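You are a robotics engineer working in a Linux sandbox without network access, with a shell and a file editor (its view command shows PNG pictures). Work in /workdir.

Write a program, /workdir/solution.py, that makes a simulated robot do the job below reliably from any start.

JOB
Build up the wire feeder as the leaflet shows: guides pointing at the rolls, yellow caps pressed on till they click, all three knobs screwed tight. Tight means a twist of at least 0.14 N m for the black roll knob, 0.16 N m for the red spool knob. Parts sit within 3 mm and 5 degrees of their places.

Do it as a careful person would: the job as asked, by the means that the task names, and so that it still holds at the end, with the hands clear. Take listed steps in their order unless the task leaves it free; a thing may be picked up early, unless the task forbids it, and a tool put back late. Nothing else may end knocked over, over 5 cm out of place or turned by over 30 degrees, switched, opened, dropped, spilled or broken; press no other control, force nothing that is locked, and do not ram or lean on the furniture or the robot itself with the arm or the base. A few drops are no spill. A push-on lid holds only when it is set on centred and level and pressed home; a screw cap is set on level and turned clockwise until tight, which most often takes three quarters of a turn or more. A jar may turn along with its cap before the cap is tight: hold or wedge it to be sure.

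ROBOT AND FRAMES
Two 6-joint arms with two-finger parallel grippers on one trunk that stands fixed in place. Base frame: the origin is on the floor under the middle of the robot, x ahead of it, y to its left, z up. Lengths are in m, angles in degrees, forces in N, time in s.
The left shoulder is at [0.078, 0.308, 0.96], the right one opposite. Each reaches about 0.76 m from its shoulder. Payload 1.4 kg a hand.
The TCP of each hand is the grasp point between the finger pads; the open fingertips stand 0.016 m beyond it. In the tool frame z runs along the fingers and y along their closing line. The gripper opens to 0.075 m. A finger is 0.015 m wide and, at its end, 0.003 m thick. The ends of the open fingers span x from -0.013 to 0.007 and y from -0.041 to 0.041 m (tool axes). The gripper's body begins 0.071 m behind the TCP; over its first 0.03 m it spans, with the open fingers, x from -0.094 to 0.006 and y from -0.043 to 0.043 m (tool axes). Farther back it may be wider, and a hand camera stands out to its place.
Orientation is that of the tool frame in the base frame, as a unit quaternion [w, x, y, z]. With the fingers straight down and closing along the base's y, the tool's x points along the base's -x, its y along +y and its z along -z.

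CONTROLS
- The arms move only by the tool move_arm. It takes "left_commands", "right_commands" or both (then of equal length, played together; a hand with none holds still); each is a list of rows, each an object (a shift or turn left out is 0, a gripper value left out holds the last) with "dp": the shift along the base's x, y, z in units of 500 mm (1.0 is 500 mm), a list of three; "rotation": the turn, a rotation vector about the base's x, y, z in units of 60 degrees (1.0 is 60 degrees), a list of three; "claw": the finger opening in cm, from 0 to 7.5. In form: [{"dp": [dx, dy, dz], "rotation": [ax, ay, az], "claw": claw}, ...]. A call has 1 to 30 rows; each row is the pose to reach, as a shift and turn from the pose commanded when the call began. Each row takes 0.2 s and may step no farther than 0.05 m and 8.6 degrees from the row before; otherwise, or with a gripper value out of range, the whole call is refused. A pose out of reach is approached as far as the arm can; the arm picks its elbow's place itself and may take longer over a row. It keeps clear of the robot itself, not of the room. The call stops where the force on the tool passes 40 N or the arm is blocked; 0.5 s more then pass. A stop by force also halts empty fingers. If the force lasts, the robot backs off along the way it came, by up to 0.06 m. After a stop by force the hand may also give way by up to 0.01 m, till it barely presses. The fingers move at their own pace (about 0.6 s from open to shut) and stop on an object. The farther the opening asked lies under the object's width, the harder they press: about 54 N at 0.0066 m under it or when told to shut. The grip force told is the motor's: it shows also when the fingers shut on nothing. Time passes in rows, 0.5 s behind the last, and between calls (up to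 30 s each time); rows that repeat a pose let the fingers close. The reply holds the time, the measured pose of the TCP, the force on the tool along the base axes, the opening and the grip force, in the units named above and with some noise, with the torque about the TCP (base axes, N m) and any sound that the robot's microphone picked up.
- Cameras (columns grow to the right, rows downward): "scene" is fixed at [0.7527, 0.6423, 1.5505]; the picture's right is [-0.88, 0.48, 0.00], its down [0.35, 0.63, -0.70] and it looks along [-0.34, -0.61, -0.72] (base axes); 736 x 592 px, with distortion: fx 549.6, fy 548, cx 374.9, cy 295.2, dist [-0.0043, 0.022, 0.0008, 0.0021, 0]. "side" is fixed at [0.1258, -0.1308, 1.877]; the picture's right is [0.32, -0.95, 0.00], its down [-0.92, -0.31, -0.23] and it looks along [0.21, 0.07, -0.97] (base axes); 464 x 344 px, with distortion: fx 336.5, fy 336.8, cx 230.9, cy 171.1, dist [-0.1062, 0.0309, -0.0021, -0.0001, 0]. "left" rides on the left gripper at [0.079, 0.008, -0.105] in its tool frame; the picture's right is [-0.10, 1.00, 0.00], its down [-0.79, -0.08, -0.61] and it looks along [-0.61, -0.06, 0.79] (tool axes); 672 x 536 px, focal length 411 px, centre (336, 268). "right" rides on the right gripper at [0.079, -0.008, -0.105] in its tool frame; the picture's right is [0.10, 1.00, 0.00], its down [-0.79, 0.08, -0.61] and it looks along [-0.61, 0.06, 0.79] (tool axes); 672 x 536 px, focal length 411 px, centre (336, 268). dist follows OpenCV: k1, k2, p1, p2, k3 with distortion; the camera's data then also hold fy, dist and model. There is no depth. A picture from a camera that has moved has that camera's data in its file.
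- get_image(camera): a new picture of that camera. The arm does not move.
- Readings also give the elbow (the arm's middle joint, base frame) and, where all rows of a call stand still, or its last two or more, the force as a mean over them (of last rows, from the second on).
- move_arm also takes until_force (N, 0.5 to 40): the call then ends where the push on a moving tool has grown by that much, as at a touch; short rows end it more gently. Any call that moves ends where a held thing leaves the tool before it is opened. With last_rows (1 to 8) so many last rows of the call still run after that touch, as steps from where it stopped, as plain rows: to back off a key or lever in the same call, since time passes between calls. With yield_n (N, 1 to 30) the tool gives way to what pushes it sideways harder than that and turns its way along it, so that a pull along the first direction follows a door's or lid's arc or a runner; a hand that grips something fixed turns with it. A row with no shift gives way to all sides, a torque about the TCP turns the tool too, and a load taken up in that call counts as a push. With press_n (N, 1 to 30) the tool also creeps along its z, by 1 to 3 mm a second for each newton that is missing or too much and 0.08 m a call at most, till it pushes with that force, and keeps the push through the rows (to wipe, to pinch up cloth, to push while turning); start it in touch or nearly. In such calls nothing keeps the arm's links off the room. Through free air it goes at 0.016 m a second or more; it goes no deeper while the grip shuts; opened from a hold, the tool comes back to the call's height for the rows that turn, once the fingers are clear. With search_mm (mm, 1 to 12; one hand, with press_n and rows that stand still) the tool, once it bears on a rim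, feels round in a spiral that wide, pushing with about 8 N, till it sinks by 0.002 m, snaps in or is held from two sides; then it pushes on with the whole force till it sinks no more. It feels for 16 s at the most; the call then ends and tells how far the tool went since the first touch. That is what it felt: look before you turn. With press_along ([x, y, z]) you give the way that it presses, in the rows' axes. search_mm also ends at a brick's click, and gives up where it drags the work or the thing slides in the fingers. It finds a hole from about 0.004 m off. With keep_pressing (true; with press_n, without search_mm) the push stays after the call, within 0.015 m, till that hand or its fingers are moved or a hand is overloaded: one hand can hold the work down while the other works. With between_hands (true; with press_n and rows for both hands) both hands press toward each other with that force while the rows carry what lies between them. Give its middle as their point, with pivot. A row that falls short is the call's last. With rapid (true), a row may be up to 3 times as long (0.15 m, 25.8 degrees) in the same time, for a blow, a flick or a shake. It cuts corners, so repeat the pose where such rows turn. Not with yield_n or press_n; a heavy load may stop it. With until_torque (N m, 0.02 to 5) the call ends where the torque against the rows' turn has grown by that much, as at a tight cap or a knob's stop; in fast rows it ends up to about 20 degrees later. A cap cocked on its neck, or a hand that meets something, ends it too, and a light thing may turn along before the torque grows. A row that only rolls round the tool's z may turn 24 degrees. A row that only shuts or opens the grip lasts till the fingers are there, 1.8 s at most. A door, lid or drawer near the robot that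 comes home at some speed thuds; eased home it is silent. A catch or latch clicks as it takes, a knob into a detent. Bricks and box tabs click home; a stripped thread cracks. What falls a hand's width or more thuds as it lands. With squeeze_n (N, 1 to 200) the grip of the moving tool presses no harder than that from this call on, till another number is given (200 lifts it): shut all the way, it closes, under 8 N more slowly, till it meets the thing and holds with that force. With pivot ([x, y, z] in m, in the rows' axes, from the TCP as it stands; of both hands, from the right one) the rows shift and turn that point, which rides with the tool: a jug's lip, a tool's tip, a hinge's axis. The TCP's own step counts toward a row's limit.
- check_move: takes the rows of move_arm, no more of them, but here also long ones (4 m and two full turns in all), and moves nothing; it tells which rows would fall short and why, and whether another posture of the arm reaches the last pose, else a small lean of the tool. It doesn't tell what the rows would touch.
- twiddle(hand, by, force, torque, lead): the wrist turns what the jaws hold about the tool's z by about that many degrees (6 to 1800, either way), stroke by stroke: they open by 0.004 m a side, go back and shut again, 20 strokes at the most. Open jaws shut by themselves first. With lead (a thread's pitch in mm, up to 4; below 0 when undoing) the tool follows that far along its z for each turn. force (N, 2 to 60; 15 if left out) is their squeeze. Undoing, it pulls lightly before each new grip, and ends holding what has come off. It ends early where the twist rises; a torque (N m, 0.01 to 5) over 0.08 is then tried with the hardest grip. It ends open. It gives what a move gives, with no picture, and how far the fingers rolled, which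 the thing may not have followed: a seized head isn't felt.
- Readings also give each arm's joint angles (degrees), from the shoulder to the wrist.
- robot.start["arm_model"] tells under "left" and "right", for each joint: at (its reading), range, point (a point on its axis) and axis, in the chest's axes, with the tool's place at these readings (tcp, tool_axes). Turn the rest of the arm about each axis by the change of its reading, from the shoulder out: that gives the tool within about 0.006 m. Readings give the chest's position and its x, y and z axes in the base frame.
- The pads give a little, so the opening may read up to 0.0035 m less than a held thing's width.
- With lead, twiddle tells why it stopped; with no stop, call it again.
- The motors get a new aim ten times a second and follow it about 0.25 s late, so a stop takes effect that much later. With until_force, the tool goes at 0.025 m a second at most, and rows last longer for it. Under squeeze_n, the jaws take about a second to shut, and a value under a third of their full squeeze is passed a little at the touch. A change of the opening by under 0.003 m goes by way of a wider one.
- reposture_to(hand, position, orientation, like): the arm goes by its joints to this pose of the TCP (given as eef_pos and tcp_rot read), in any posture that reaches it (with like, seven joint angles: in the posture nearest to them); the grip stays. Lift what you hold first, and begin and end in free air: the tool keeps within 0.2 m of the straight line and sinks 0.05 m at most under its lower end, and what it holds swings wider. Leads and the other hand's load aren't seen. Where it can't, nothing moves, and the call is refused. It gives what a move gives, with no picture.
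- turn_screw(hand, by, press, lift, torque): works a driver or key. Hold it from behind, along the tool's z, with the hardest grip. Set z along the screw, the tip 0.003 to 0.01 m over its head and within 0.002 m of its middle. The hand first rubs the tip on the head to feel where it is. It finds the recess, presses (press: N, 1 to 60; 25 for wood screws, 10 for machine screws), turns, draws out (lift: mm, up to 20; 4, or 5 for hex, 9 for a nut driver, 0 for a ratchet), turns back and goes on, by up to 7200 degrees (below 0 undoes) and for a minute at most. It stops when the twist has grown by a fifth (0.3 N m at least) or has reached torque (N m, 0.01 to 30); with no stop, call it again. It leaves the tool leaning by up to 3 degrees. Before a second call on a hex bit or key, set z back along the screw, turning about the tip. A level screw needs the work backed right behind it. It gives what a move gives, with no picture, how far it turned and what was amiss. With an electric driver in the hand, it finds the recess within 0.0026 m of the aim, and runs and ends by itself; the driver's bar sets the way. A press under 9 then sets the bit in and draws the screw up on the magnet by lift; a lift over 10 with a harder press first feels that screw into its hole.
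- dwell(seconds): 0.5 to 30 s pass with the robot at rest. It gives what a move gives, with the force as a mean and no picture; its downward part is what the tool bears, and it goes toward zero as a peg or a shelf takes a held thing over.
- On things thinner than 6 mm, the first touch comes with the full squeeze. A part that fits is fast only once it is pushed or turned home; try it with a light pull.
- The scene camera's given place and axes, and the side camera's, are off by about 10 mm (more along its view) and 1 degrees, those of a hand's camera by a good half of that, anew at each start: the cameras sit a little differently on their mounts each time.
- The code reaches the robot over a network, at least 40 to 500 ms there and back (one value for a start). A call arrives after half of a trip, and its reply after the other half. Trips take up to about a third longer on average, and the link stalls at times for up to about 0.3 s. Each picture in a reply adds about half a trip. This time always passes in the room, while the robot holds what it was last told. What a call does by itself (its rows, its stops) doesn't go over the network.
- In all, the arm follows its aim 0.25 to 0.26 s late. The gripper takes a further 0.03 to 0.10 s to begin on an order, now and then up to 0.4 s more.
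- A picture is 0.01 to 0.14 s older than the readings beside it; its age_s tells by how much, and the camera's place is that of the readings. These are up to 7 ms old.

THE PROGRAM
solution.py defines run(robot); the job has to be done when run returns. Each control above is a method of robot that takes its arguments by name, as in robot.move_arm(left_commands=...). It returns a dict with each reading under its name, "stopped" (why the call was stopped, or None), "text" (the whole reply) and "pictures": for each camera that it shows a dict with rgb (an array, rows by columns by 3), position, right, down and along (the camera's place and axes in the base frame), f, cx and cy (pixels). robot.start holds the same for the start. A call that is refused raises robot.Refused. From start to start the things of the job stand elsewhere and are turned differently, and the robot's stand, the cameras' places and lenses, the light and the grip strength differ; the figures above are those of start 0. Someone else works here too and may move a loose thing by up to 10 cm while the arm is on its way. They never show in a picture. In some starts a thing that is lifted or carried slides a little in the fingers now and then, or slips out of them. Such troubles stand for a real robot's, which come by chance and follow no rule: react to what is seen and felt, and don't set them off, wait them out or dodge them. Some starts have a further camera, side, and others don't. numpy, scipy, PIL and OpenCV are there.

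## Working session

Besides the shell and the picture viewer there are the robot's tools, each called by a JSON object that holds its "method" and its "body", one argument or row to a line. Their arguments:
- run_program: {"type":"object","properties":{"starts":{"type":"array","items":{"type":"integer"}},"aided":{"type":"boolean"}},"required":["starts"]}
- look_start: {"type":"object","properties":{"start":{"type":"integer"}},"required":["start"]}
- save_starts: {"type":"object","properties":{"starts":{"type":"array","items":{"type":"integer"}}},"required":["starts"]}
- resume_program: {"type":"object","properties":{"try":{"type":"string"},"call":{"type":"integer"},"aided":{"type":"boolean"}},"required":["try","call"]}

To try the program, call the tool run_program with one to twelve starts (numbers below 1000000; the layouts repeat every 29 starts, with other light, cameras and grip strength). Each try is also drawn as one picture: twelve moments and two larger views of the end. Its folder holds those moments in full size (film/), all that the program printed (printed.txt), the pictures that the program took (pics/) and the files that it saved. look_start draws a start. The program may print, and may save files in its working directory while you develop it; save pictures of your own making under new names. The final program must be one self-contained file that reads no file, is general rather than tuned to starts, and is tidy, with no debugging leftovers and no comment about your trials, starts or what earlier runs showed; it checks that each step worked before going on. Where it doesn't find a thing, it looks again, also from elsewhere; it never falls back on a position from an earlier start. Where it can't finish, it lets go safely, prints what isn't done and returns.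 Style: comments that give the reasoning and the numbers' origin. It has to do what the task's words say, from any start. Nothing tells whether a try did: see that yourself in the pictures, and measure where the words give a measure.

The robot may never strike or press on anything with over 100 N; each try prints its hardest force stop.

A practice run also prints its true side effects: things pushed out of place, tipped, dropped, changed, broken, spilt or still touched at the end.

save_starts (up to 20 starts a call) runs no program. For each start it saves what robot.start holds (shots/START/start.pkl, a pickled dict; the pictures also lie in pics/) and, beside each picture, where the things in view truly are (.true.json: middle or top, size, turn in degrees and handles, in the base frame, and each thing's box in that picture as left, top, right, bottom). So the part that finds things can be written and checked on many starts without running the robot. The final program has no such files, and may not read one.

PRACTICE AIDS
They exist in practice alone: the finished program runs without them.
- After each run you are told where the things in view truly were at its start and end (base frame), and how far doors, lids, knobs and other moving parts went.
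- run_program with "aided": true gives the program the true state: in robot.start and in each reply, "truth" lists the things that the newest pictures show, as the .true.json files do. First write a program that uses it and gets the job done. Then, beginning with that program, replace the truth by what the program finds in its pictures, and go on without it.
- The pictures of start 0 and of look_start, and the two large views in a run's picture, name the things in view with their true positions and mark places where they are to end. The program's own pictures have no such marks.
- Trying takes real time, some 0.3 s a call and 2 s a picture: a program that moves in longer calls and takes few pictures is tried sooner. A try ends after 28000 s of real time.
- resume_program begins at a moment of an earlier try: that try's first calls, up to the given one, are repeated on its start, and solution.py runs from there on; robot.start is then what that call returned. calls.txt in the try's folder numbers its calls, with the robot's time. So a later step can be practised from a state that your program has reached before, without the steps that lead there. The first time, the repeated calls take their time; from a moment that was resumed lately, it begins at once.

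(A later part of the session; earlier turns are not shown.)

```bash
cd /workdir; cat src/p6_plan.py
```

```text
# --------------------------------------------------------------------- planning

FINGERTIP = np.array([5, 0, 16.4]) * MM       # the corner that is lowest when the hand leans back


@lru_cache(None)
def hand_points(side, opening_mm):
    """Points on the hand in the tool frame: the fingers as seen, the body and the camera with 3 to 4 mm to spare."""
    def grid(*ranges):
        return np.array(list(itertools.product(*(np.linspace(*numbers) for numbers in ranges))))

    z = np.r_[16.4:-30:-3, -30:-71:-8]
    back, thick = (np.interp(-z, (-16.4, 11.4, 43, 71), sizes) for sizes in ((-9, -30, -58, -82), (3, 7.6, 20.6, 30)))
    outline = ((0, 0), (0, 0.5), (0, 1), (0.25, 0.8), (0.5, 0.6), (0.75, 0.4), (1, 0.2), (0.5, 0))
    fingers = [np.c_[6.5 + a * (back - 6.5), sign * (opening_mm / 2 + b * thick), z] for a, b in outline for sign in (-1, 1)]
    body, motor = grid((-98, 10, 6), (-47, 47, 6), (-105, -67, 2)), grid((-128, 0, 5), (-50, 50, 5), (-205, -140, 2))
    camera = apply(camera_mount(side), grid((-13, 13, 4), (-13, 13, 4), (-33, 3, 4)) * MM)
    return np.vstack([np.vstack(fingers + [body, motor]) * MM, camera])


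class Hold:
    """A grip on a part: the hand leant back by `pitch`, its lowest corner at `floor`, the part's axis 7 mm up the pads."""

    def __init__(self, heading, pitch, width, floor, x=0, y=0):
        z = floor + 7.4 * np.cos(pitch * DEG) + 6.4 * abs(np.sin(pitch * DEG))
        self.T = pose(leaning(heading * DEG, pitch), np.array([x, y, z]) * MM) @ shift(z=-9 * MM)
        self.heading, self.pitch, self.width = heading * DEG, pitch, width * MM


@lru_cache(None)
def holds(kind):
    # The finer steps are where the camera nears the table and each degree adds 3 mm of reach.
    return [Hold(heading, pitch, *sizes) for pitch in (*range(-180, 180, 5), 48, 52, 54, 57)
            for headings, *sizes in kind.holds for heading in headings]


def upright(T):
    return tilt_of(T) < 15 * DEG


# A part goes HOME to its seat, ASIDE onto the table for another hold or hand, or is drawn NEARER.
# goal is its pose after the move. When it is drawn, hold is the pose of the tool that hooks it.
HOME, ASIDE, NEARER = range(3)
Move = namedtuple("Move", "cost way arm part hold goal")


class Bench:
    """What is known to stand where, and the ways in which the arms can handle it."""

    def __init__(self, calibration):
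        self.calibration, self.leaflet = calibration, None
        self.loose, self.fitted = [], []
        self.random = np.random.default_rng(0)
        self.table_top = []     # places where parts have stood, so the table is known to reach there

    @property
    def plate(self):
        return self.calibration.plate

    @property
    def table(self):
        return self.plate[2, 3] - PLATE_HEIGHT

    def seated(self, seat, height=None):
        return self.plate @ pose(rz(seat.turn * DEG), np.r_[seat.xy, seat.foot if height is None else height] * MM)

    def fixed(self):
        """(shape, pose) of all but the loose parts."""
        things = [(PLATE, self.plate)] + [(seat.kind.shape, self.seated(seat)) for seat in self.fitted]
        return things + ([] if self.leaflet is None else [(LEAFLET, self.plate @ self.leaflet)])

    def room(self, points, but=None, table=True):
        """How far these points stay from everything, up to 30 mm."""
        least = min(0.03, points[:, 2].min() - self.table) if table else 0.03
        for shape, T in self.fixed() + [(part.kind.shape, part.T) for part in self.loose if part is not but]:
            near = points[norm(points - T[:3, 3]) < norm(shape.corners).max() + 0.03]
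            if len(near):
                least = min(least, shape.distance(apply(inv(T), near)).min())
        return least

    def hand_room(self, arm, T, opening, but=None):
        """Room round the hand. The fingertips work close above flat faces, so they count as 5 mm higher."""
        points = hand_points(arm.side, round(opening / MM))
        return self.room(apply(T, points) + np.outer(points[:, 2] > 0, (0, 0, 5 * MM)), but)

    def part_room(self, part, T):
        return self.room(apply(T, part.kind.shape.points[::4]), part, table=False)

    def effort(self, arm, T, width, but=None):
        """How awkward a pose is for an arm: stretched, twisted or cramped. Infinite if it can't be had."""
        q, spare = arm.nearest(T)
        if spare < 3 * MM or (q < LOWER + 2 * DEG).any() or (q > UPPER - 2 * DEG).any():
            return np.inf
        room = min(self.hand_room(arm, T, min(OPEN, width + gap), but) for gap in (0, 10 * MM))
        if room < 1.5 * MM:
            return np.inf
        return 3 * np.exp(-spare / 0.015) + 3 * np.exp(-room / (3 * MM)) + 0.25 * q[5] ** 2 + q[4] ** 2

    def ways_to_take(self, arm, part):
        """(effort, hold) for every way in which the arm can take the part: from above, closing level."""
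        ways = [(self.effort(arm, part.T @ hold.T, hold.width, part), hold) for hold in holds(part.kind)
                if part.T[2] @ hold.T[:, 2] < -0.4 and abs(part.T[2] @ hold.T[:, 1]) < 0.2
                and (hold.pitch >= 0 or not upright(part.T))]
        return [way for way in ways if way[0] < np.inf]

    def ways_home(self, arms, seat):
        """For every arm and hold that can fit the part, the move with the easiest heading."""
        # The hand must get there from above, and with a knob it must be able to turn on clockwise.
        also = [shift(z=(seat.top - seat.foot + 8) * MM)]
        also += [shift(z=(seat.mouth - seat.foot) * MM) @ spin(-30 * DEG)] * (seat.kind in KNOBS)
        known, moves = {}, {}
        for arm, hold in itertools.product(arms, (hold for hold in holds(seat.kind) if 0 <= hold.pitch <= 50)):
            for turn in range(0, 360, seat.any_turn):
                goal = self.seated(seat) @ spin(turn * DEG)
                key = arm, *np.round((goal @ hold.T).ravel(), 4)
                if key not in known:
                    known[key] = self.effort(arm, goal @ hold.T, hold.width)
                    if known[key] < np.inf:
                        known[key] = max(known[key], *(self.effort(arm, goal @ T @ hold.T, hold.width) for T in also))
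                # The more the hand leans, the worse its camera judges the part's place.
                cost = known[key] + (hold.pitch / 26) ** 2
                if cost < (moves[arm, hold].cost if (arm, hold) in moves else np.inf):
                    moves[arm, hold] = Move(cost, HOME, arm, None, hold, goal)
        return moves

    def plan(self, arms, kind, ways_home, whim):
        """The best next move for a part of this kind. `whim` blurs the costs, so that what failed is varied."""
        parts = [part for part in self.loose if part.kind is kind]
        takes = [Move(effort + whim * self.random.random(), ASIDE, arm, part, hold, None)
                 for part in parts for arm in arms for effort, hold in self.ways_to_take(arm, part)]
        moves = [home._replace(cost=take.cost + home.cost, part=take.part)
                 for take in takes if (home := ways_home.get((take.arm, take.hold)))]
        # Handling a part twice is reckoned as costly as fitting it with the hand leant by 40 degrees.
        worth = min((move.cost for move in moves), default=np.inf) - min(home.cost for home in ways_home.values())
        takes = [take._replace(cost=take.cost + 2.4) for take in takes if take.cost + 2.6 < worth]
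        moves += self.ways_aside(sorted(takes, key=lambda take: take.cost)[:40], ways_home)
        if not moves:
            moves = [move for part in parts for arm in arms for move in self.ways_nearer(arm, part, whim)]
        return min(moves, key=lambda move: move.cost, default=None)

    def ways_aside(self, takes, ways_home):
        """A sample of the ways to set a part down: as upright as can be, and handy for an arm that can fit it."""
        outline = cv2.convexHull(np.float32(np.vstack([apply(self.plate, PLATE.corners), *self.table_top])[:, :2]))
        moves = []
        for n in range(4000 if takes else 0):
            take = takes[n % len(takes)]
            arm, part, hold = take.arm, take.part, take.hold
            spot = np.r_[self.random.uniform(outline.min((0, 1)), outline.max((0, 1))), self.table]
            if cv2.pointPolygonTest(outline, spot[:2].tolist(), False) < 0:
                continue
            # The backs of the fingers limit the lean one way, the camera the other.
            R = leaning(arm.bearing(spot) + self.random.normal(0, 55 * DEG), np.clip(hold.pitch, -35, 65))
            R = R @ ry(-self.random.choice((0, 5, 10, 15, 20)) * DEG) if hold.pitch > 50 and not upright(part.T) else R
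            goal = set_on(part.kind, R @ hold.T[:3, :3].T, spot)
            room = self.part_room(part, goal)
            cost = self.effort(arm, goal @ hold.T, hold.width, part) if room > 0.012 else np.inf
            if cost < np.inf:
                cost += norm(spot - part.middle) + tilt_of(goal) / (20 * DEG) + (0.03 - room) / 0.03
                moves.append(take._replace(cost=take.cost + cost + self.cost_from(part, goal, ways_home), goal=goal))
        return moves

    def cost_from(self, part, place, ways_home):
        """The cost of fitting a part from a place; where no hold allows that, a guess that guides it nearer."""
        def guess(home):
            skew = wrap(yaw_of(place) + home.hold.heading - home.arm.bearing(place[:3, 3]))
            reach = 0.485 + 0.004 * home.hold.pitch * np.cos(skew)      # at table height, from the kinematics
            return home.cost + 0.5 * skew ** 2 + max(0, norm((place[:3, 3] - BASE[home.arm.side])[:2]) - reach) / 0.02

        likely = sorted(ways_home.values(), key=guess)[:3]
        return min(guess(likely[0]) + 5, *(home.cost + self.effort(home.arm, place @ home.hold.T, home.hold.width, part)
                                           for home in likely))

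    def ways_nearer(self, arm, part, whim):
        """Ways to rake in a part that no hold reaches.

        Rolled so that its camera clears the table, the hand can lean much farther. Its shut
        fingertips hook behind the part's top or, failing that, into the hollow in its middle.
        """
        corners = apply(part.T, part.kind.shape.corners) - part.middle
        top = corners[corners[:, 2] > corners[:, 2].max() - 4 * MM]
        for turn in (0, -20, 20):
            heading = arm.bearing(part.middle) + turn * DEG
            out = rz(heading)[:, 0]
            free = list(itertools.takewhile(lambda way: self.part_room(part, shift(*-way * out) @ part.T) > 6 * MM,
                                            np.arange(20, 81, 10) * MM))
            hooks = [(0, (top @ out).max() + 7 * MM)] + [(2, hollow * MM) for hollow in HOLLOWS.get(part.kind, ())]
            for (cost, beyond), pitch, roll in itertools.product(hooks, range(25, 74, 3), (0, -45, 45, -65, 65, -90, 90)):
                R = leaning(heading, pitch) @ rz(roll * DEG)
                T = pose(R, part.middle + beyond * out + (0, 0, top[:, 2].max() - 4 * MM) - R @ FINGERTIP)
                cost += self.effort(arm, T, 0, part) + pitch / 10 + whim * self.random.random()
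                for way in free[::-1] if cost < np.inf else ():
                    if all(self.effort(arm, shift(*-s * out) @ T, 0, part) < np.inf for s in free if s <= way):
                        yield Move(cost - way / 0.02, NEARER, arm, part, T, shift(*-way * out) @ part.T)
                        break

    def route(self, arm, goal, opening):
        """Joint postures that lead to the goal: as directly as is safe, else up, in, across and down."""
        points = hand_points(arm.side, round(opening / MM))[::3]
        if arm.load:
            corners = arm.load.shape.corners
            points = np.vstack([points, apply(arm.held, np.vstack([corners, corners * (0.5, 0.5, 1), (0, 0, 0)]))])
        ends = [arm.tool, arm.tool_at(goal)]
        end_room = [self.room(apply(T, points)) for T in ends]
        best = -np.inf, None
        for level, back in ((0, 0), (0.03, 0), (0.07, 0), (0.11, 0), (0.14, 0), (0.14, 0.05), (0.16, 0.12), (0.2, 0.2)):
            legs = []
            for q, T in zip((arm.joints, goal), ends):
                rise = max(0, self.table + level - apply(T, points)[:, 2].min())
                inwards = rz(q[0]) @ (-np.clip(norm((T[:3, 3] - BASE[arm.side])[:2]) - 0.35, 0, back), 0, 0)
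                steps = [(0, 0, z) for z in np.linspace(0, rise, int(np.ceil(rise / 0.03)) + 1)[1:]]
                steps += [inwards + (0, 0, rise)] if inwards.any() else []
                legs.append([q] + [arm.towards(shift(*step) @ T) for step in steps])
            path, margin = legs[0] + legs[1][::-1], np.inf
            for a, b in zip(path, path[1:]):
                for q in np.linspace(a, b, int(np.abs(b - a).max() / (2 * DEG)) + 2)[1:]:
                    # Keep 20 mm off everything, and less only as the way nears its ends.
                    T = arm.tool_at(q)
                    wanted = min(0.02, *(room - 2 * MM + 0.5 * norm((T - end)[:2, 3]) for room, end in zip(end_room, ends)))
                    margin = min(margin, self.room(apply(T, points)) - wanted)
            if margin > 0:
                return path
            best = max(best, (margin, path), key=lambda way: way[0])
        trace("tight route", best[0] / MM)
        return best[1]
```

```bash
cd /workdir; sed -n 1,330p src/p7_job.py
```

```text
# -------------------------------------------------------------------------- job

TURNING_GAP = 13 * MM       # how much wider than a knob the fingers open to go back round it
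THREAD_TURNS = 6            # 7.5 mm of M8 thread on the studs, 9 mm of M10 on the spindle
TIGHT = 0.55                # N m as read: the job's 0.14 or 0.16, plus up to 0.3 of joint friction, plus margin


class Job:
    def __init__(self, robot):
        self.robot, self.calibration = robot, Calibration()
        self.arms = [Arm(robot, side, self.calibration) for side in SIDES]
        self.workers = []       # the arms that could be calibrated
        self.bench = Bench(self.calibration)
        self.random = self.bench.random

    # ---- moving

    def travel(self, arm, goal, claw=None):
        """Takes the arm to a posture by a clear way, with the other arm out of it."""
        if goal is not arm.parked:
            for other in self.arms:
                if other is not arm:
                    self.park(other)
        path = np.array(self.bench.route(arm, goal, max(arm.opening, claw or 0)))
        # Rows of 7 degrees or 45 mm with an empty hand, of 5 degrees or 30 mm with a part.
        places = np.array([fk(arm.side, q)[:3, 3] for q in path])
        rows = np.maximum(np.abs(np.diff(path, axis=0)).max(1) / (7 * DEG), norm(np.diff(places, axis=0)) / 0.045)
        rows = np.r_[0, np.cumsum(rows * (1.45 if arm.load else 1) + 1e-6)]
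        # Near the table brake for longer: the stretched arm would swing 20 mm past its goal.
        low = places[-1, 2] < self.bench.table + 0.13
        at = (eased(rows[-1], 0.72 ** np.arange(1, 10)) if low else eased(rows[-1])) * rows[-1]
        if not arm.follow(np.array([np.interp(at, rows, joint) for joint in path.T]).T, claw, dwell=1 if low else 2):
            raise Setback("the arm was stopped on its way")
        if arm.load:
            self.check_grip(arm)

    def park(self, arm):
        if np.abs(arm.q - arm.parked).max() > 5 * DEG:
            self.travel(arm, arm.parked, OPEN)

    def settle(self, arm, T, tolerance):
        for _ in range(3):
            miss = untwist(inv(T) @ arm.tool)
            trace("settle", miss * U)
            if norm(miss[:3]) < tolerance and norm(miss[3:]) < 3 * DEG:
                return
            if norm(miss[:3]) < 7 * MM and norm(miss[3:]) < 3 * DEG:
                arm.nudge(T)
            else:
                arm.go(T)

    # ---- looking

    def sweep(self, arm):
        """Postures, high and close to the shoulder, from which the camera covers all that the arm can reach."""
        near, far = (0, 5, -10, 0, 0), (15, -5, -32, 0, 0)
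        return [np.r_[swing * arm.outwards, rest] * DEG
                for swing, rest in ((35, near), (-35, near), (-50, far), (-20, far), (10, far), (40, far))]

    def find_feeder(self):
        """Finds the plate and the leaflet roughly, from the fixed cameras or else from the hands'."""
        def pictures():
            for camera in sorted(set(self.robot.start["pictures"]) - set(SIDES)):
                yield Picture(self.robot.get_image(camera=camera)["pictures"][camera])
            for arm in self.arms:
                for q in self.sweep(arm):
                    self.travel(arm, q)
                    yield arm.look()

        found = False
        for pic in pictures():
            fit = find_plate(pic, 0.78)     # a workbench's usual height, plus the plate
            if fit is None or fit.score < 0.6:
                continue
            T, found = pic.T @ fit.view, True
            self.calibration.x[:4] = *T[:3, 3], yaw_of(T)
            self.calibration.unpack()
            pic.T = self.bench.plate @ inv(fit.view)
            leaflet = find_leaflet(pic, self.bench.plate)
            trace("plate", fit.score, T[:3, 3], "leaflet", leaflet.score, leaflet.count)
            if leaflet.score > 0.8 and leaflet.count > 80:
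                self.bench.leaflet = inv(fit.view) @ leaflet.view
                break
        return found

    def calibrate(self, arm):
        """Looks at the plate from six postures that differ as much as the arm allows."""
        plate = self.bench.plate
        target, postures = apply(plate, (0.02, 0, 0)), []
        for distances in ((0.26, 0.34), (0.42, 0.5)):
            if len(postures) < 12:
                postures += [q for q, T in arm.viewpoints(target, distances)
                             if T[2, 3] > target[2] + 0.11 and apply(inv(plate), T[:3, 3])[1] < 0]
        chosen = [arm.q]
        for _ in range(min(6, len(postures))):
            chosen.append(max(postures, key=lambda q: norm((np.array(chosen) - q) * (1, 1, 1, 1, 1, 0.6)).min()))
        views = []
        for q in sorted(chosen[1:], key=lambda q: q[5]):
            self.travel(arm, q)
            pic = arm.look()
            if arm.sight_plate(pic):
                views.append((pic, inv(self.bench.plate) @ pic.T))
        for pic, camera in views:
            pic.T = self.bench.plate @ camera
            self.take_stock(pic)
        trace("calibrated", arm.side, len(views), self.calibration.x[:4] * U[:4])
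        return len(views) >= 3

    def take_stock(self, pic, lost=None, expected=None):
        """Brings the list of loose parts up to date. A `lost` kind is also sought tipped over and on the plate."""
        bench = self.bench
        plate, *others = [(shape, inv(pic.T) @ T) for shape, T in bench.fixed()]
        hand = pic.in_front[:1]

        def over_plate(place):
            return (np.abs(apply(inv(bench.plate), place)[:2]) < (0.17, 0.08)).all()

        def on_table(place):
            return min(norm((place - base)[:2]) for base in BASE.values()) < 0.85 and not over_plate(place)

        pic.in_front = hand + others + [plate]
        seen = spot_parts(pic, KINDS, bench.table, on_table)
        if lost:
            seen += spot_parts(pic, [lost], bench.table, on_table, tipped=True)
        if expected:
            pic.in_front = hand
            fit = match_part(pic, expected.kind, [inv(pic.T) @ expected.T], 8 * MM, spread(4, 2, 0.5, 10), True)
            tracked = Sighting(judge(pic, expected.kind, fit), expected.kind, pic.T @ fit.view, norm(fit.view[:3, 3]))
            if not any(part.score > 0.5 and norm(part.middle - tracked.middle) < 0.01 for part in seen):
                trace("tracked", tracked.score, fit.score)
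                seen.append(tracked)
            pic.in_front = hand + others + [plate]
        hidden = pic.silhouette(pic.in_front)

        def gone(part):
            outline = pic.silhouette([(part.kind.shape, inv(pic.T) @ part.T)]) > hidden
            return outline.sum() > 150 and (pic.colours[outline] == TABLE).mean() > 0.9

        bench.loose = [part for part in bench.loose if not gone(part)]
        for part in sorted((part for part in seen if part.score > 0.5), key=lambda part: part.score):
            # Two parts can't share a place: the nearer, or else the clearer, view of it counts.
            same = [old for old in bench.loose if norm(old.middle - part.middle) < max(old.kind.radius, part.kind.radius) + 5 * MM]
            if all(part.range < max(old.range + 0.03, 0.25) for old in same):
                bench.loose = [old for old in bench.loose if old not in same] + [part]
                bench.table_top.append(part.T[:3, 3])
                trace("seen", part)
        return [part for part in seen if part in bench.loose]

    def survey(self, arm):
        for q in self.sweep(arm):
            self.travel(arm, q, OPEN)
            yield arm, arm.look()

    def views_of(self, target, count):
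        """Pictures of a place, from close by and steeply above as far as can be, each from another side."""
        views = [(arm, q, (T @ arm.mount)[:3, 3]) for arm in self.workers for q, T in arm.viewpoints(target, (0.22, 0.3, 0.4))
                 if self.bench.hand_room(arm, T, OPEN) > 0.029]
        used = []
        for _ in range(count if views else 0):
            arm, q, eye = min(views, key=lambda view: (
                norm(view[2] - target) + norm((view[2] - target)[:2]) / 2 + 0.05 * self.random.random()
                + 0.05 * norm(view[1] - view[0].q) + sum(max(0, 0.15 - norm(view[2] - eye)) for eye in used)))
            used.append(eye)
            self.travel(arm, q, OPEN)
            yield arm, arm.look()

    def on_seat(self, arm, pic, seat):
        """The part that this picture shows on its seat or stuck above it, if any."""
        kind = seat.kind
        self.align(arm, pic)
        home = inv(pic.T) @ self.bench.seated(seat)
        fit = max((Fit(pic, kind.shape, home @ shift(z=z * MM) @ spin(turn * DEG), spread(0.4, 2, 0.7, 5))
                   for z in np.arange(0, seat.mouth - seat.foot + 2, 2.5)
                   for turn in range(0, kind.period, min(seat.any_turn, 180))), key=lambda fit: fit.score)
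        inside = pic.silhouette([(kind.shape, fit.view)]) > pic.silhouette(pic.in_front[:1])
        score = fit.score * min(1, (pic.colours[inside] == kind.colour).sum() / (0.6 * inside.sum() + 1))
        trace("on seat", score, fit.count, untwist(inv(home) @ fit.view) * U)
        return Sighting(score, kind, pic.T @ fit.view, norm(fit.view[:3, 3])) if score > 0.5 else None

    def is_placed(self, part, seat):
        """Whether a part sits as the job asks, with some margin. A knob need only stand on its thread."""
        miss = untwist(inv(self.bench.seated(seat)) @ part.T)
        turned = seat.any_turn >= 180 and abs(wrap(miss[5], seat.any_turn * DEG)) > 10 * DEG
        return seat.kind in KNOBS or (miss[2] < 2.5 * MM and not turned)

    def search(self, seat, last_seen):
        """Looks for a part that has gone astray. True if it turns out to be in its place."""
        bench, kind = self.bench, seat.kind
        needed = sum(other.kind is kind for other in SEATS[len(bench.fitted):])
        for arm, pic in self.views_of(apply(bench.seated(seat), kind.middle), 2):
            part = self.on_seat(arm, pic, seat)
            if part and self.is_placed(part, seat):
                return True
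            self.take_stock(pic, kind)
            if part:
                bench.loose = [other for other in bench.loose if norm(other.middle - part.middle) > 0.02] + [part]
        views = itertools.chain(self.views_of(last_seen, 2), *map(self.survey, self.workers))
        while sum(part.kind is kind for part in bench.loose) < needed and (view := next(views, None)):
            self.take_stock(view[1], kind)
        return False

    def check_load(self, arm):
        """Measures how the part sits in the hand and, where the plate shows, where the hand is."""
        pic, kind = arm.look(), arm.load
        guess = inv(arm.mount) @ arm.held
        fit = match_part(pic, kind, [guess], 2 * MM, spread(1.5, 1.5, 0.7, 2))
        if fit.score < 0.6:
            # It may have slid or swivelled between the pads.
            swivels = [shift(z=9 * MM) @ pose(ry(a * DEG)) @ shift(z=-9 * MM) for a in range(-30, 31, 6)]
            wider = match_part(pic, kind, [inv(arm.mount) @ S @ arm.held for S in swivels], 10 * MM, spread(5, 5, 4, 4))
            fit = max(fit, wider, key=lambda fit: fit.score)
        trace("held", fit.score, untwist(inv(guess) @ fit.view) * U)
        if fit.score < 0.45:
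            raise Setback("the part is not seen in the hand")
        arm.held = arm.mount @ fit.view
        pic.in_front.append((kind.shape, fit.view))
        self.align(arm, pic)

    def align(self, arm, pic):
        """Corrects the hand's pose by the plate as this picture shows it."""
        pic.in_front += [(shape, inv(pic.T) @ T) for shape, T in self.bench.fixed()[1:]]
        fit = Fit(pic, PLATE, inv(pic.T) @ self.bench.plate, spread(1.5, 1.5, 0.2, 0.2), (5, 3, 1.5, 0.8))
        trace("align", fit.score, fit.count, (self.bench.plate @ inv(fit.view) @ inv(arm.mount) - arm.tool)[:3, 3] / MM)
        if fit.score > 0.6 and fit.count > 60:
            arm.correction = self.bench.plate @ inv(pic.T @ fit.view) @ arm.correction
            pic.T = self.bench.plate @ inv(fit.view)

    # ---- handling

    def widest_opening(self, arm, T, width, but=None):
        """The opening that leaves the fingers most room on both of their sides."""
        gaps = [gap for gap in np.arange(8, 2, -1) * MM if width + 2 * gap <= OPEN + MM]
        return width + 2 * max(gaps, key=lambda gap: min(gap, self.bench.hand_room(arm, T, width + 2 * gap, but) + MM))

    def look_closely(self, arm, part):
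        """The part as seen from the hand just above it; None if it is gone or lies otherwise."""
        kind = part.kind
        astray = not upright(part.T) or part.T[2, 3] > self.bench.table + 0.02
        for new in self.take_stock(arm.look(), kind if astray else None, part):
            if new.kind is kind and norm(new.middle - part.middle) < 15 * MM:
                turn = yaw_of(inv(part.T) @ new.T)
                new.T = new.T @ spin(wrap(turn, kind.period * DEG) - turn)
                trace("close", new.score, untwist(inv(part.T) @ new.T) * U)
                return new if norm(untwist(inv(part.T) @ new.T)[3:]) < 15 * DEG else None
        self.bench.loose = [other for other in self.bench.loose if other is not part]
        return None

    def pick(self, arm, part, hold):
        """Takes a part up. False if a look from close by calls for another plan."""
        kind, T = part.kind, part.T @ hold.T
        rise = apply(part.T, kind.shape.corners)[:, 2].max() + 12 * MM - apply(T, FINGERTIP)[2]
        self.travel(arm, arm.towards(shift(z=rise) @ T), self.widest_opening(arm, T, hold.width, part))
        part = self.look_closely(arm, part)
        if part is None:
            return False
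        T = part.T @ hold.T
        if arm.solve(T, 0) is None or self.bench.hand_room(arm, T, arm.opening, part) < 0:
            return False
        self.settle(arm, arm.tool_at(arm.towards(shift(z=arm.tool[2, 3] - T[2, 3]) @ T)), 2.5 * MM)
        arm.go(T)
        self.settle(arm, T, 2.5 * MM)
        arm.grip(0, squeeze_n=200)
        trace("shut", arm.opening / MM, hold.width / MM, untwist(inv(T) @ arm.tool) * U)
        self.bench.loose.remove(part)
        self.check_width(arm, hold)
        # The jaws centre the part and square it to themselves.
        x, _, z, _, swivel, _ = untwist(inv(arm.tool) @ T)
        arm.load, arm.held, arm.width = kind, twist([x, 0, z, 0, swivel, 0]) @ inv(hold.T), arm.opening
        self.lift(arm)
        return True

    def lift(self, arm):
        """Draws the held part straight up off the table, or off any pin that it may be on."""
        def caught(rise):
            return PLATE.distance(apply(inv(self.bench.plate) @ shift(z=rise) @ arm.part, foot)).min() < 8 * MM

        foot = np.array([(0, 0, 0)] + [(x, 0, 0) for x in (-0.02, 0.02) if arm.load is LEVER])
        T = shift(z=next(rise for rise in itertools.count(15 * MM, 5 * MM) if not caught(rise))) @ arm.tool
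        for _ in range(2):
            arm.go(T)
            self.check_grip(arm)
            if arm.tool[2, 3] > T[2, 3] - 9 * MM:
                return
        raise Setback("the part does not come up")

    @staticmethod
    def check_width(arm, hold):
        # The pads give, so the opening reads up to 3.5 mm under the part's width.
        if not -5.5 * MM < arm.opening - hold.width < 2.5 * MM:
            raise Setback("the fingers did not close on the part")

    @staticmethod
    def check_grip(arm):
        if arm.opening < arm.width - 5 * MM:
            raise Setback("the part has left the fingers")

    def let_go(self, arm):
        """Opens the fingers and draws them up clear of the part."""
        rise = arm.load.height if arm.load else 0.025
        arm.send([arm.joints])
        arm.grip(self.widest_opening(arm, arm.tool, min(arm.opening + MM, 65 * MM)))
        arm.load = None
        arm.go(shift(z=rise + 5 * MM) @ arm.tool, dwell=2)

    def set_down(self, arm, goal):
        self.travel(arm, arm.towards(shift(z=15 * MM) @ goal @ inv(arm.held)))
        arm.go(shift(z=-4 * MM) @ goal @ inv(arm.held), 3 * MM)
        kind = arm.load
        self.let_go(arm)
        self.bench.loose.append(Sighting(0.5, kind, goal, 1.0))
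        self.look_closely(arm, self.bench.loose[-1])

    def rake(self, move):
        """Hooks the shut fingertips over an edge of the part and draws it nearer."""
        arm, way = move.arm, (move.goal - move.part.T)[:3, 3]
        self.travel(arm, arm.towards(shift(z=25 * MM) @ move.hold), 0)
        part = self.look_closely(arm, move.part)
        if part is None:
            return
        T = shift(*(part.middle - move.part.middle)) @ move.hold
        self.settle(arm, arm.tool_at(arm.towards(shift(z=14 * MM) @ T)), 2.5 * MM)
        arm.go(T, 4 * MM)
        trace("hooked", (arm.tool - T)[:3, 3] / MM)
        # The first 15 mm take up the slack and the arm's give. 4 N keep the fingertips from riding over the edge.
        pull = way + 15 * MM * unit(way)
        arm.follow([arm.towards(shift(*pull * share) @ T) for share in eased(norm(pull) / (6 * MM))], force=4)
        trace("raked", (arm.tool - T)[:3, 3] / MM, pull / MM)
        arm.send([arm.joints])
```

```bash
cd /workdir; sed -n 331,700p src/p7_job.py
```

```text
        arm.go(shift(*(-10 * MM * unit(way))[:2], T[2, 3] + 30 * MM - arm.tool[2, 3]) @ arm.tool)
        self.bench.loose.remove(part)
        self.take_stock(arm.look())

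    # ---- fitting

    def line_up(self, arm, seat, goal):
        """Brings the part over its seat and pecks till it drops into the mouth."""
        def peck(aim, stray=(0, 0)):
            heading = yaw_of(arm.part if seat.any_turn < 90 else goal)
            arm.peck(pose(rz(heading), aim + (*stray, 0)))
            self.check_grip(arm)
            trace("peck", arm, shift(*aim) @ spin(heading), np.array(stray) / MM)

        def depth(aim):
            miss = aim - arm.part[:3, 3]
            return miss[2] if norm(miss[:2]) < 4.5 * MM else 0

        mouth = goal[:3, 3] + (0, 0, (seat.mouth - seat.foot) * MM)
        for attempt in range(3):
            self.hover(arm, seat, goal)
            peck(mouth)
            if depth(mouth) > 3.5 * MM:
                return
            # The camera judges distance worst. With the part resting on the rim beside the mouth,
            # its height is known, and that fixes its place along the line of sight.
            sight = unit((arm.part - arm.tool @ arm.mount)[:3, 3])
            ahead = unit(sight[:2])
            aside = np.array([-ahead[1], ahead[0]])
            for _ in range(3):
                peck(mouth, 3.2 * MM * aside)
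                if (arm.part[:2, 3] - mouth[:2]) @ aside > 2.3 * MM:
                    break
            self.check_load(arm)
            rim = arm.part[2, 3] - mouth[2]
            aim = mouth + np.r_[sight[:2] * rim * sight[2] / (sight[2] ** 2 + 0.1), rim]
            trace("rim", rim / MM, (aim - mouth) / MM)
            for n in range(7):
                # The chamfers catch from about 1 mm off. After each miss the aim strays a little more.
                peck(aim, self.random.normal(0, n * (0.2 + 0.1 * attempt) * MM, 2) @ (ahead, 0.6 * aside))
                if 0.8 * MM < depth(aim) < 2.3 * MM:
                    arm.press(3, 1.3 * DEG)
                    trace("shake", arm, shift(*aim) @ spin(yaw_of(arm.part)))
                if depth(aim) > 2.3 * MM:
                    return
        raise Setback("the part does not find its seat")

    def hover(self, arm, seat, goal):
        """Holds the part upright just over the mouth, as checked by the hand's camera."""
        over = shift(z=(seat.top - seat.foot + 10) * MM) @ goal
        if norm((arm.part - over)[:2, 3]) > 15 * MM:
            self.travel(arm, arm.towards(over @ inv(arm.held)))
        else:
            arm.go(over @ inv(arm.held), dwell=2)
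        for _ in range(3):
            self.check_grip(arm)
            self.check_load(arm)
            miss = untwist(inv(over) @ arm.part)
            trace("over", arm, over)
            if norm(miss[:2]) < 3.5 * MM and norm(miss[3:5]) < 1.3 * DEG:
                break
            if arm.solve(goal @ inv(arm.held), -3 * MM) is None:
                raise Setback("the part has shifted too far in the fingers")
            arm.go(over @ inv(arm.held), dwell=2)
        if seat.top > seat.mouth:
            arm.go(shift(z=(seat.mouth - seat.foot + 5) * MM) @ goal @ inv(arm.held), 3 * MM)

    def slide_home(self, arm, seat, goal):
        """Lowers a part that is in its mouth, and works it down where it sticks."""
        for n in range(8):
            if n % 2:
                arm.press(3, (1.2 + 0.15 * n) * DEG, (2 + 0.5 * n) * DEG)
            else:
                heading = yaw_of(arm.part if seat.any_turn < 90 else goal)
                arm.go(pose(rz(heading), goal[:3, 3] - (0, 0, 2 * MM)) @ inv(arm.held), 3 * MM, until_force=14)
            self.check_grip(arm)
            if n == 3:
                self.check_load(arm)
            trace("slide", arm, goal)
            if arm.part[2, 3] - goal[2, 3] < (1.5 + 0.5 * min(n, 3)) * MM:
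                return
        raise Setback("the part sticks on its way down")

    def press_cap(self, arm, goal):
        for force in (8, 13, 18, 22):
            arm.press(force)
            trace("cap", arm, goal, force)
            if any("snap" in sound or "click" in sound for sound in arm.sounds):
                return
        raise Setback("the cap does not click")

    def start_thread(self, arm, goal):
        """Gives a knob its first part of a turn, so that it stays on when let go."""
        arm.press(5)
        trace("pressed", arm, goal)
        axis, T = shift(*arm.part[:3, 3]), arm.tool
        path = (arm.solve(axis @ spin(-a * DEG) @ inv(axis) @ T) for a in range(5, 61, 5))
        clear = itertools.takewhile(lambda q: q is not None and self.bench.hand_room(arm, arm.tool_at(q), arm.opening + 0.01) > 0, path)
        arm.follow([arm.joints, *clear], force=2)
        trace("first turn", arm, goal)

    def turning_plan(self, seat):
        """The arm and the run of holds, in clockwise order, that turn a knob farthest in one stroke."""
        bench, best = self.bench, (-np.inf, None, None)
        for arm, pitch in itertools.product(self.workers, range(10, 56, 5)):
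            # A grip 10 mm above the seat suits the knob all the way down its 8 to 9 mm of thread.
            place = shift(*bench.seated(seat)[:3, 3])
            circle = [Hold(arm.bearing(place[:3, 3]) / DEG + turn, pitch, seat.kind.holds[0][1], 10) for turn in range(98, -99, -7)]
            for fine, run in itertools.groupby(circle, lambda hold: (
                    arm.solve(place @ hold.T, 7 * MM, 5 * DEG) is not None
                    and bench.hand_room(arm, place @ hold.T, hold.width + TURNING_GAP) > 4 * MM)):
                run = list(run)
                if fine and len(run) > 3:
                    best = max(best, (len(run) - pitch / 4, arm, run), key=lambda plan: plan[0])
        if best[1] is None:
            raise Setback("no arm can turn the knob")
        return best[1:]

    def screw_down(self, seat):
        """Turns a knob clockwise, stroke by stroke, till it is tight."""
        arm, run = self.turning_plan(seat)
        trace("turning", arm.side, len(run), run[0].pitch)
        place, opening = shift(*self.bench.seated(seat)[:3, 3]), run[0].width + TURNING_GAP
        knob = Sighting(1, seat.kind, self.bench.seated(seat, seat.mouth), 0)
        self.bench.loose.append(knob)
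        try:
            self.travel(arm, arm.towards(shift(z=33 * MM) @ place @ run[0].T), opening)
        finally:
            self.bench.loose.remove(knob)
        self.align(arm, arm.look())
        self.settle(arm, arm.tool_at(arm.towards(shift(z=30 * MM) @ place @ run[0].T)), 3 * MM)
        arm.go(place @ run[0].T)
        path, turned = [arm.towards(place @ hold.T) for hold in run], 0.0
        while turned < 1.6 * THREAD_TURNS:
            self.settle(arm, place @ run[0].T, 3.5 * MM)
            # With 20 N the pads slip at about 0.3 N m, so that they spare the thread at its end.
            arm.grip(0, squeeze_n=20)
            self.check_width(arm, run[0])
            start = yaw_of(arm.tool)
            free = arm.follow(path[1:], force=2 if turned < 0.5 else 0, until_torque=0.25)
            stroke = (start - yaw_of(arm.tool) + 1) % (2 * np.pi) - 1
            turned += max(stroke, 15 * DEG) / (2 * np.pi)
            trace("turned", seat, turned, free, arm.torque, arm.opening / MM, apply(inv(place) @ arm.tool, (0, 0, 9 * MM)) / MM)
            self.check_width(arm, run[0])
            if (not free or turned > THREAD_TURNS - 0.4) and self.tighten(arm, place):
                return self.let_go(arm)
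            arm.grip(opening)
            arm.follow(path[:max(1, round(stroke / (7 * DEG)))][::-1] + path[:1], dwell=1)
        raise Setback("the knob does not get tight")

    def tighten(self, arm, place):
        """Twists on with the full grip. True if the knob stands up to it."""
        arm.grip(0, squeeze_n=200)
        T = arm.tool
        for lead in np.arange(3, 11) * DEG:
            arm.follow([arm.towards(place @ spin(-lead) @ inv(place) @ T)], dwell=1)
            gave = wrap(yaw_of(T) - yaw_of(arm.tool))
            trace("tighten", lead / DEG, gave / DEG, arm.torque)
            if gave > lead - DEG or gave > 5 * DEG:
                return False
            if arm.torque > TIGHT:
                return True
        return False

    def carry_out(self, move, seat):
        """Makes one move. True if the part is then seen in its place."""
        arm = move.arm
        trace("move", seat.kind.name, arm.side, move.cost, "HAN"[move.way], getattr(move.hold, "pitch", ""), getattr(move.hold, "width", 0) / MM, move.part.middle / MM, move.goal[:3, 3] / MM)
        if move.way == NEARER:
            self.rake(move)
            return False
        if not self.pick(arm, move.part, move.hold):
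            return False
        if move.way == ASIDE:
            self.set_down(arm, move.goal)
            return False
        arm.sounds.clear()
        self.line_up(arm, seat, move.goal)
        if seat.kind in KNOBS:
            self.start_thread(arm, move.goal)
        elif seat.kind is CAP:
            self.press_cap(arm, move.goal)
        else:
            self.slide_home(arm, seat, move.goal)
        self.let_go(arm)
        part = self.on_seat(arm, arm.look(), seat)
        return bool(part and self.is_placed(part, seat)) or self.search(seat, move.goal[:3, 3])

    def back_off(self, arm, ways_home):
        """After a setback: puts what the hand still holds back on the table, and else just lets go."""
        if arm.load:
            with contextlib.suppress(Setback):
                self.check_grip(arm)
                self.lift(arm)
                hold = min(holds(arm.load), key=lambda hold: norm((hold.T @ arm.held - np.eye(4)).ravel()))
                take = Move(0, ASIDE, arm, Sighting(1, arm.load, arm.part, 0), hold, None)
                for move in sorted(self.bench.ways_aside([take], ways_home), key=lambda move: move.cost)[:1]:
                    return self.set_down(arm, move.goal)
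        if arm.claw < arm.opening + MM and arm.tool[2, 3] < self.bench.table + 0.25:
            self.let_go(arm)

    def fit(self, seat):
        """Gets one part onto its seat, however many moves that takes. False if it can't."""
        ways_home = self.bench.ways_home(self.workers, seat)
        last_seen, placed, lost, setbacks = self.bench.seated(seat)[:3, 3], False, False, 0
        for moves in range(24 if ways_home else 0):
            for arm in self.arms:
                arm.correction = np.eye(4)
            try:
                if lost:
                    placed, lost = self.search(seat, last_seen), False
                if not placed:
                    move = self.bench.plan(self.workers, seat.kind, ways_home, max(setbacks, moves - 3) / 2)
                    if move is None:
                        raise Setback("the part is not found within reach")
                    last_seen = move.part.middle
                    placed = self.carry_out(move, seat)
                if placed:
                    if seat.kind in KNOBS:
                        self.screw_down(seat)
                    trace("done", seat)
                    return True
            except Setback as setback:
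                print(f"{seat.kind.name}: {setback}")
                for arm in self.workers:
                    if arm.load:
                        last_seen = np.r_[arm.part[:2, 3], self.bench.table]
                    self.back_off(arm, ways_home)
                lost, setbacks = True, setbacks + 1
                if setbacks > 7:
                    break
        return False

    def get_ready(self):
        """Finds the feeder, calibrates the arms on it and takes stock of the parts."""
        for arm in self.arms:
            arm.find_mount(Picture(self.robot.start["pictures"][arm.side]))
            arm.rest()
            self.park(arm)
        if not self.find_feeder():
            raise Setback("the feeder's plate is not found")
        for arm in self.arms:
            if self.calibrate(arm):
                self.workers.append(arm)
                for _, pic in self.survey(arm):
                    self.take_stock(pic)
        trace("stock", self.bench)

    def work(self):
        try:
            self.get_ready()
            # Each step builds on those before it, so the first one that fails ends the job.
            for seat in itertools.takewhile(self.fit, SEATS):
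                self.bench.fitted.append(seat)
        except Setback as setback:
            print(setback)
        for arm in self.arms:
            with contextlib.suppress(Setback):
                self.park(arm)
        missing = [seat.kind.name for seat in SEATS[len(self.bench.fitted):]]
        print("Not done: " + ", ".join(missing) if missing else "The wire feeder is built up.")


def run(robot):
    Job(robot).work()
```

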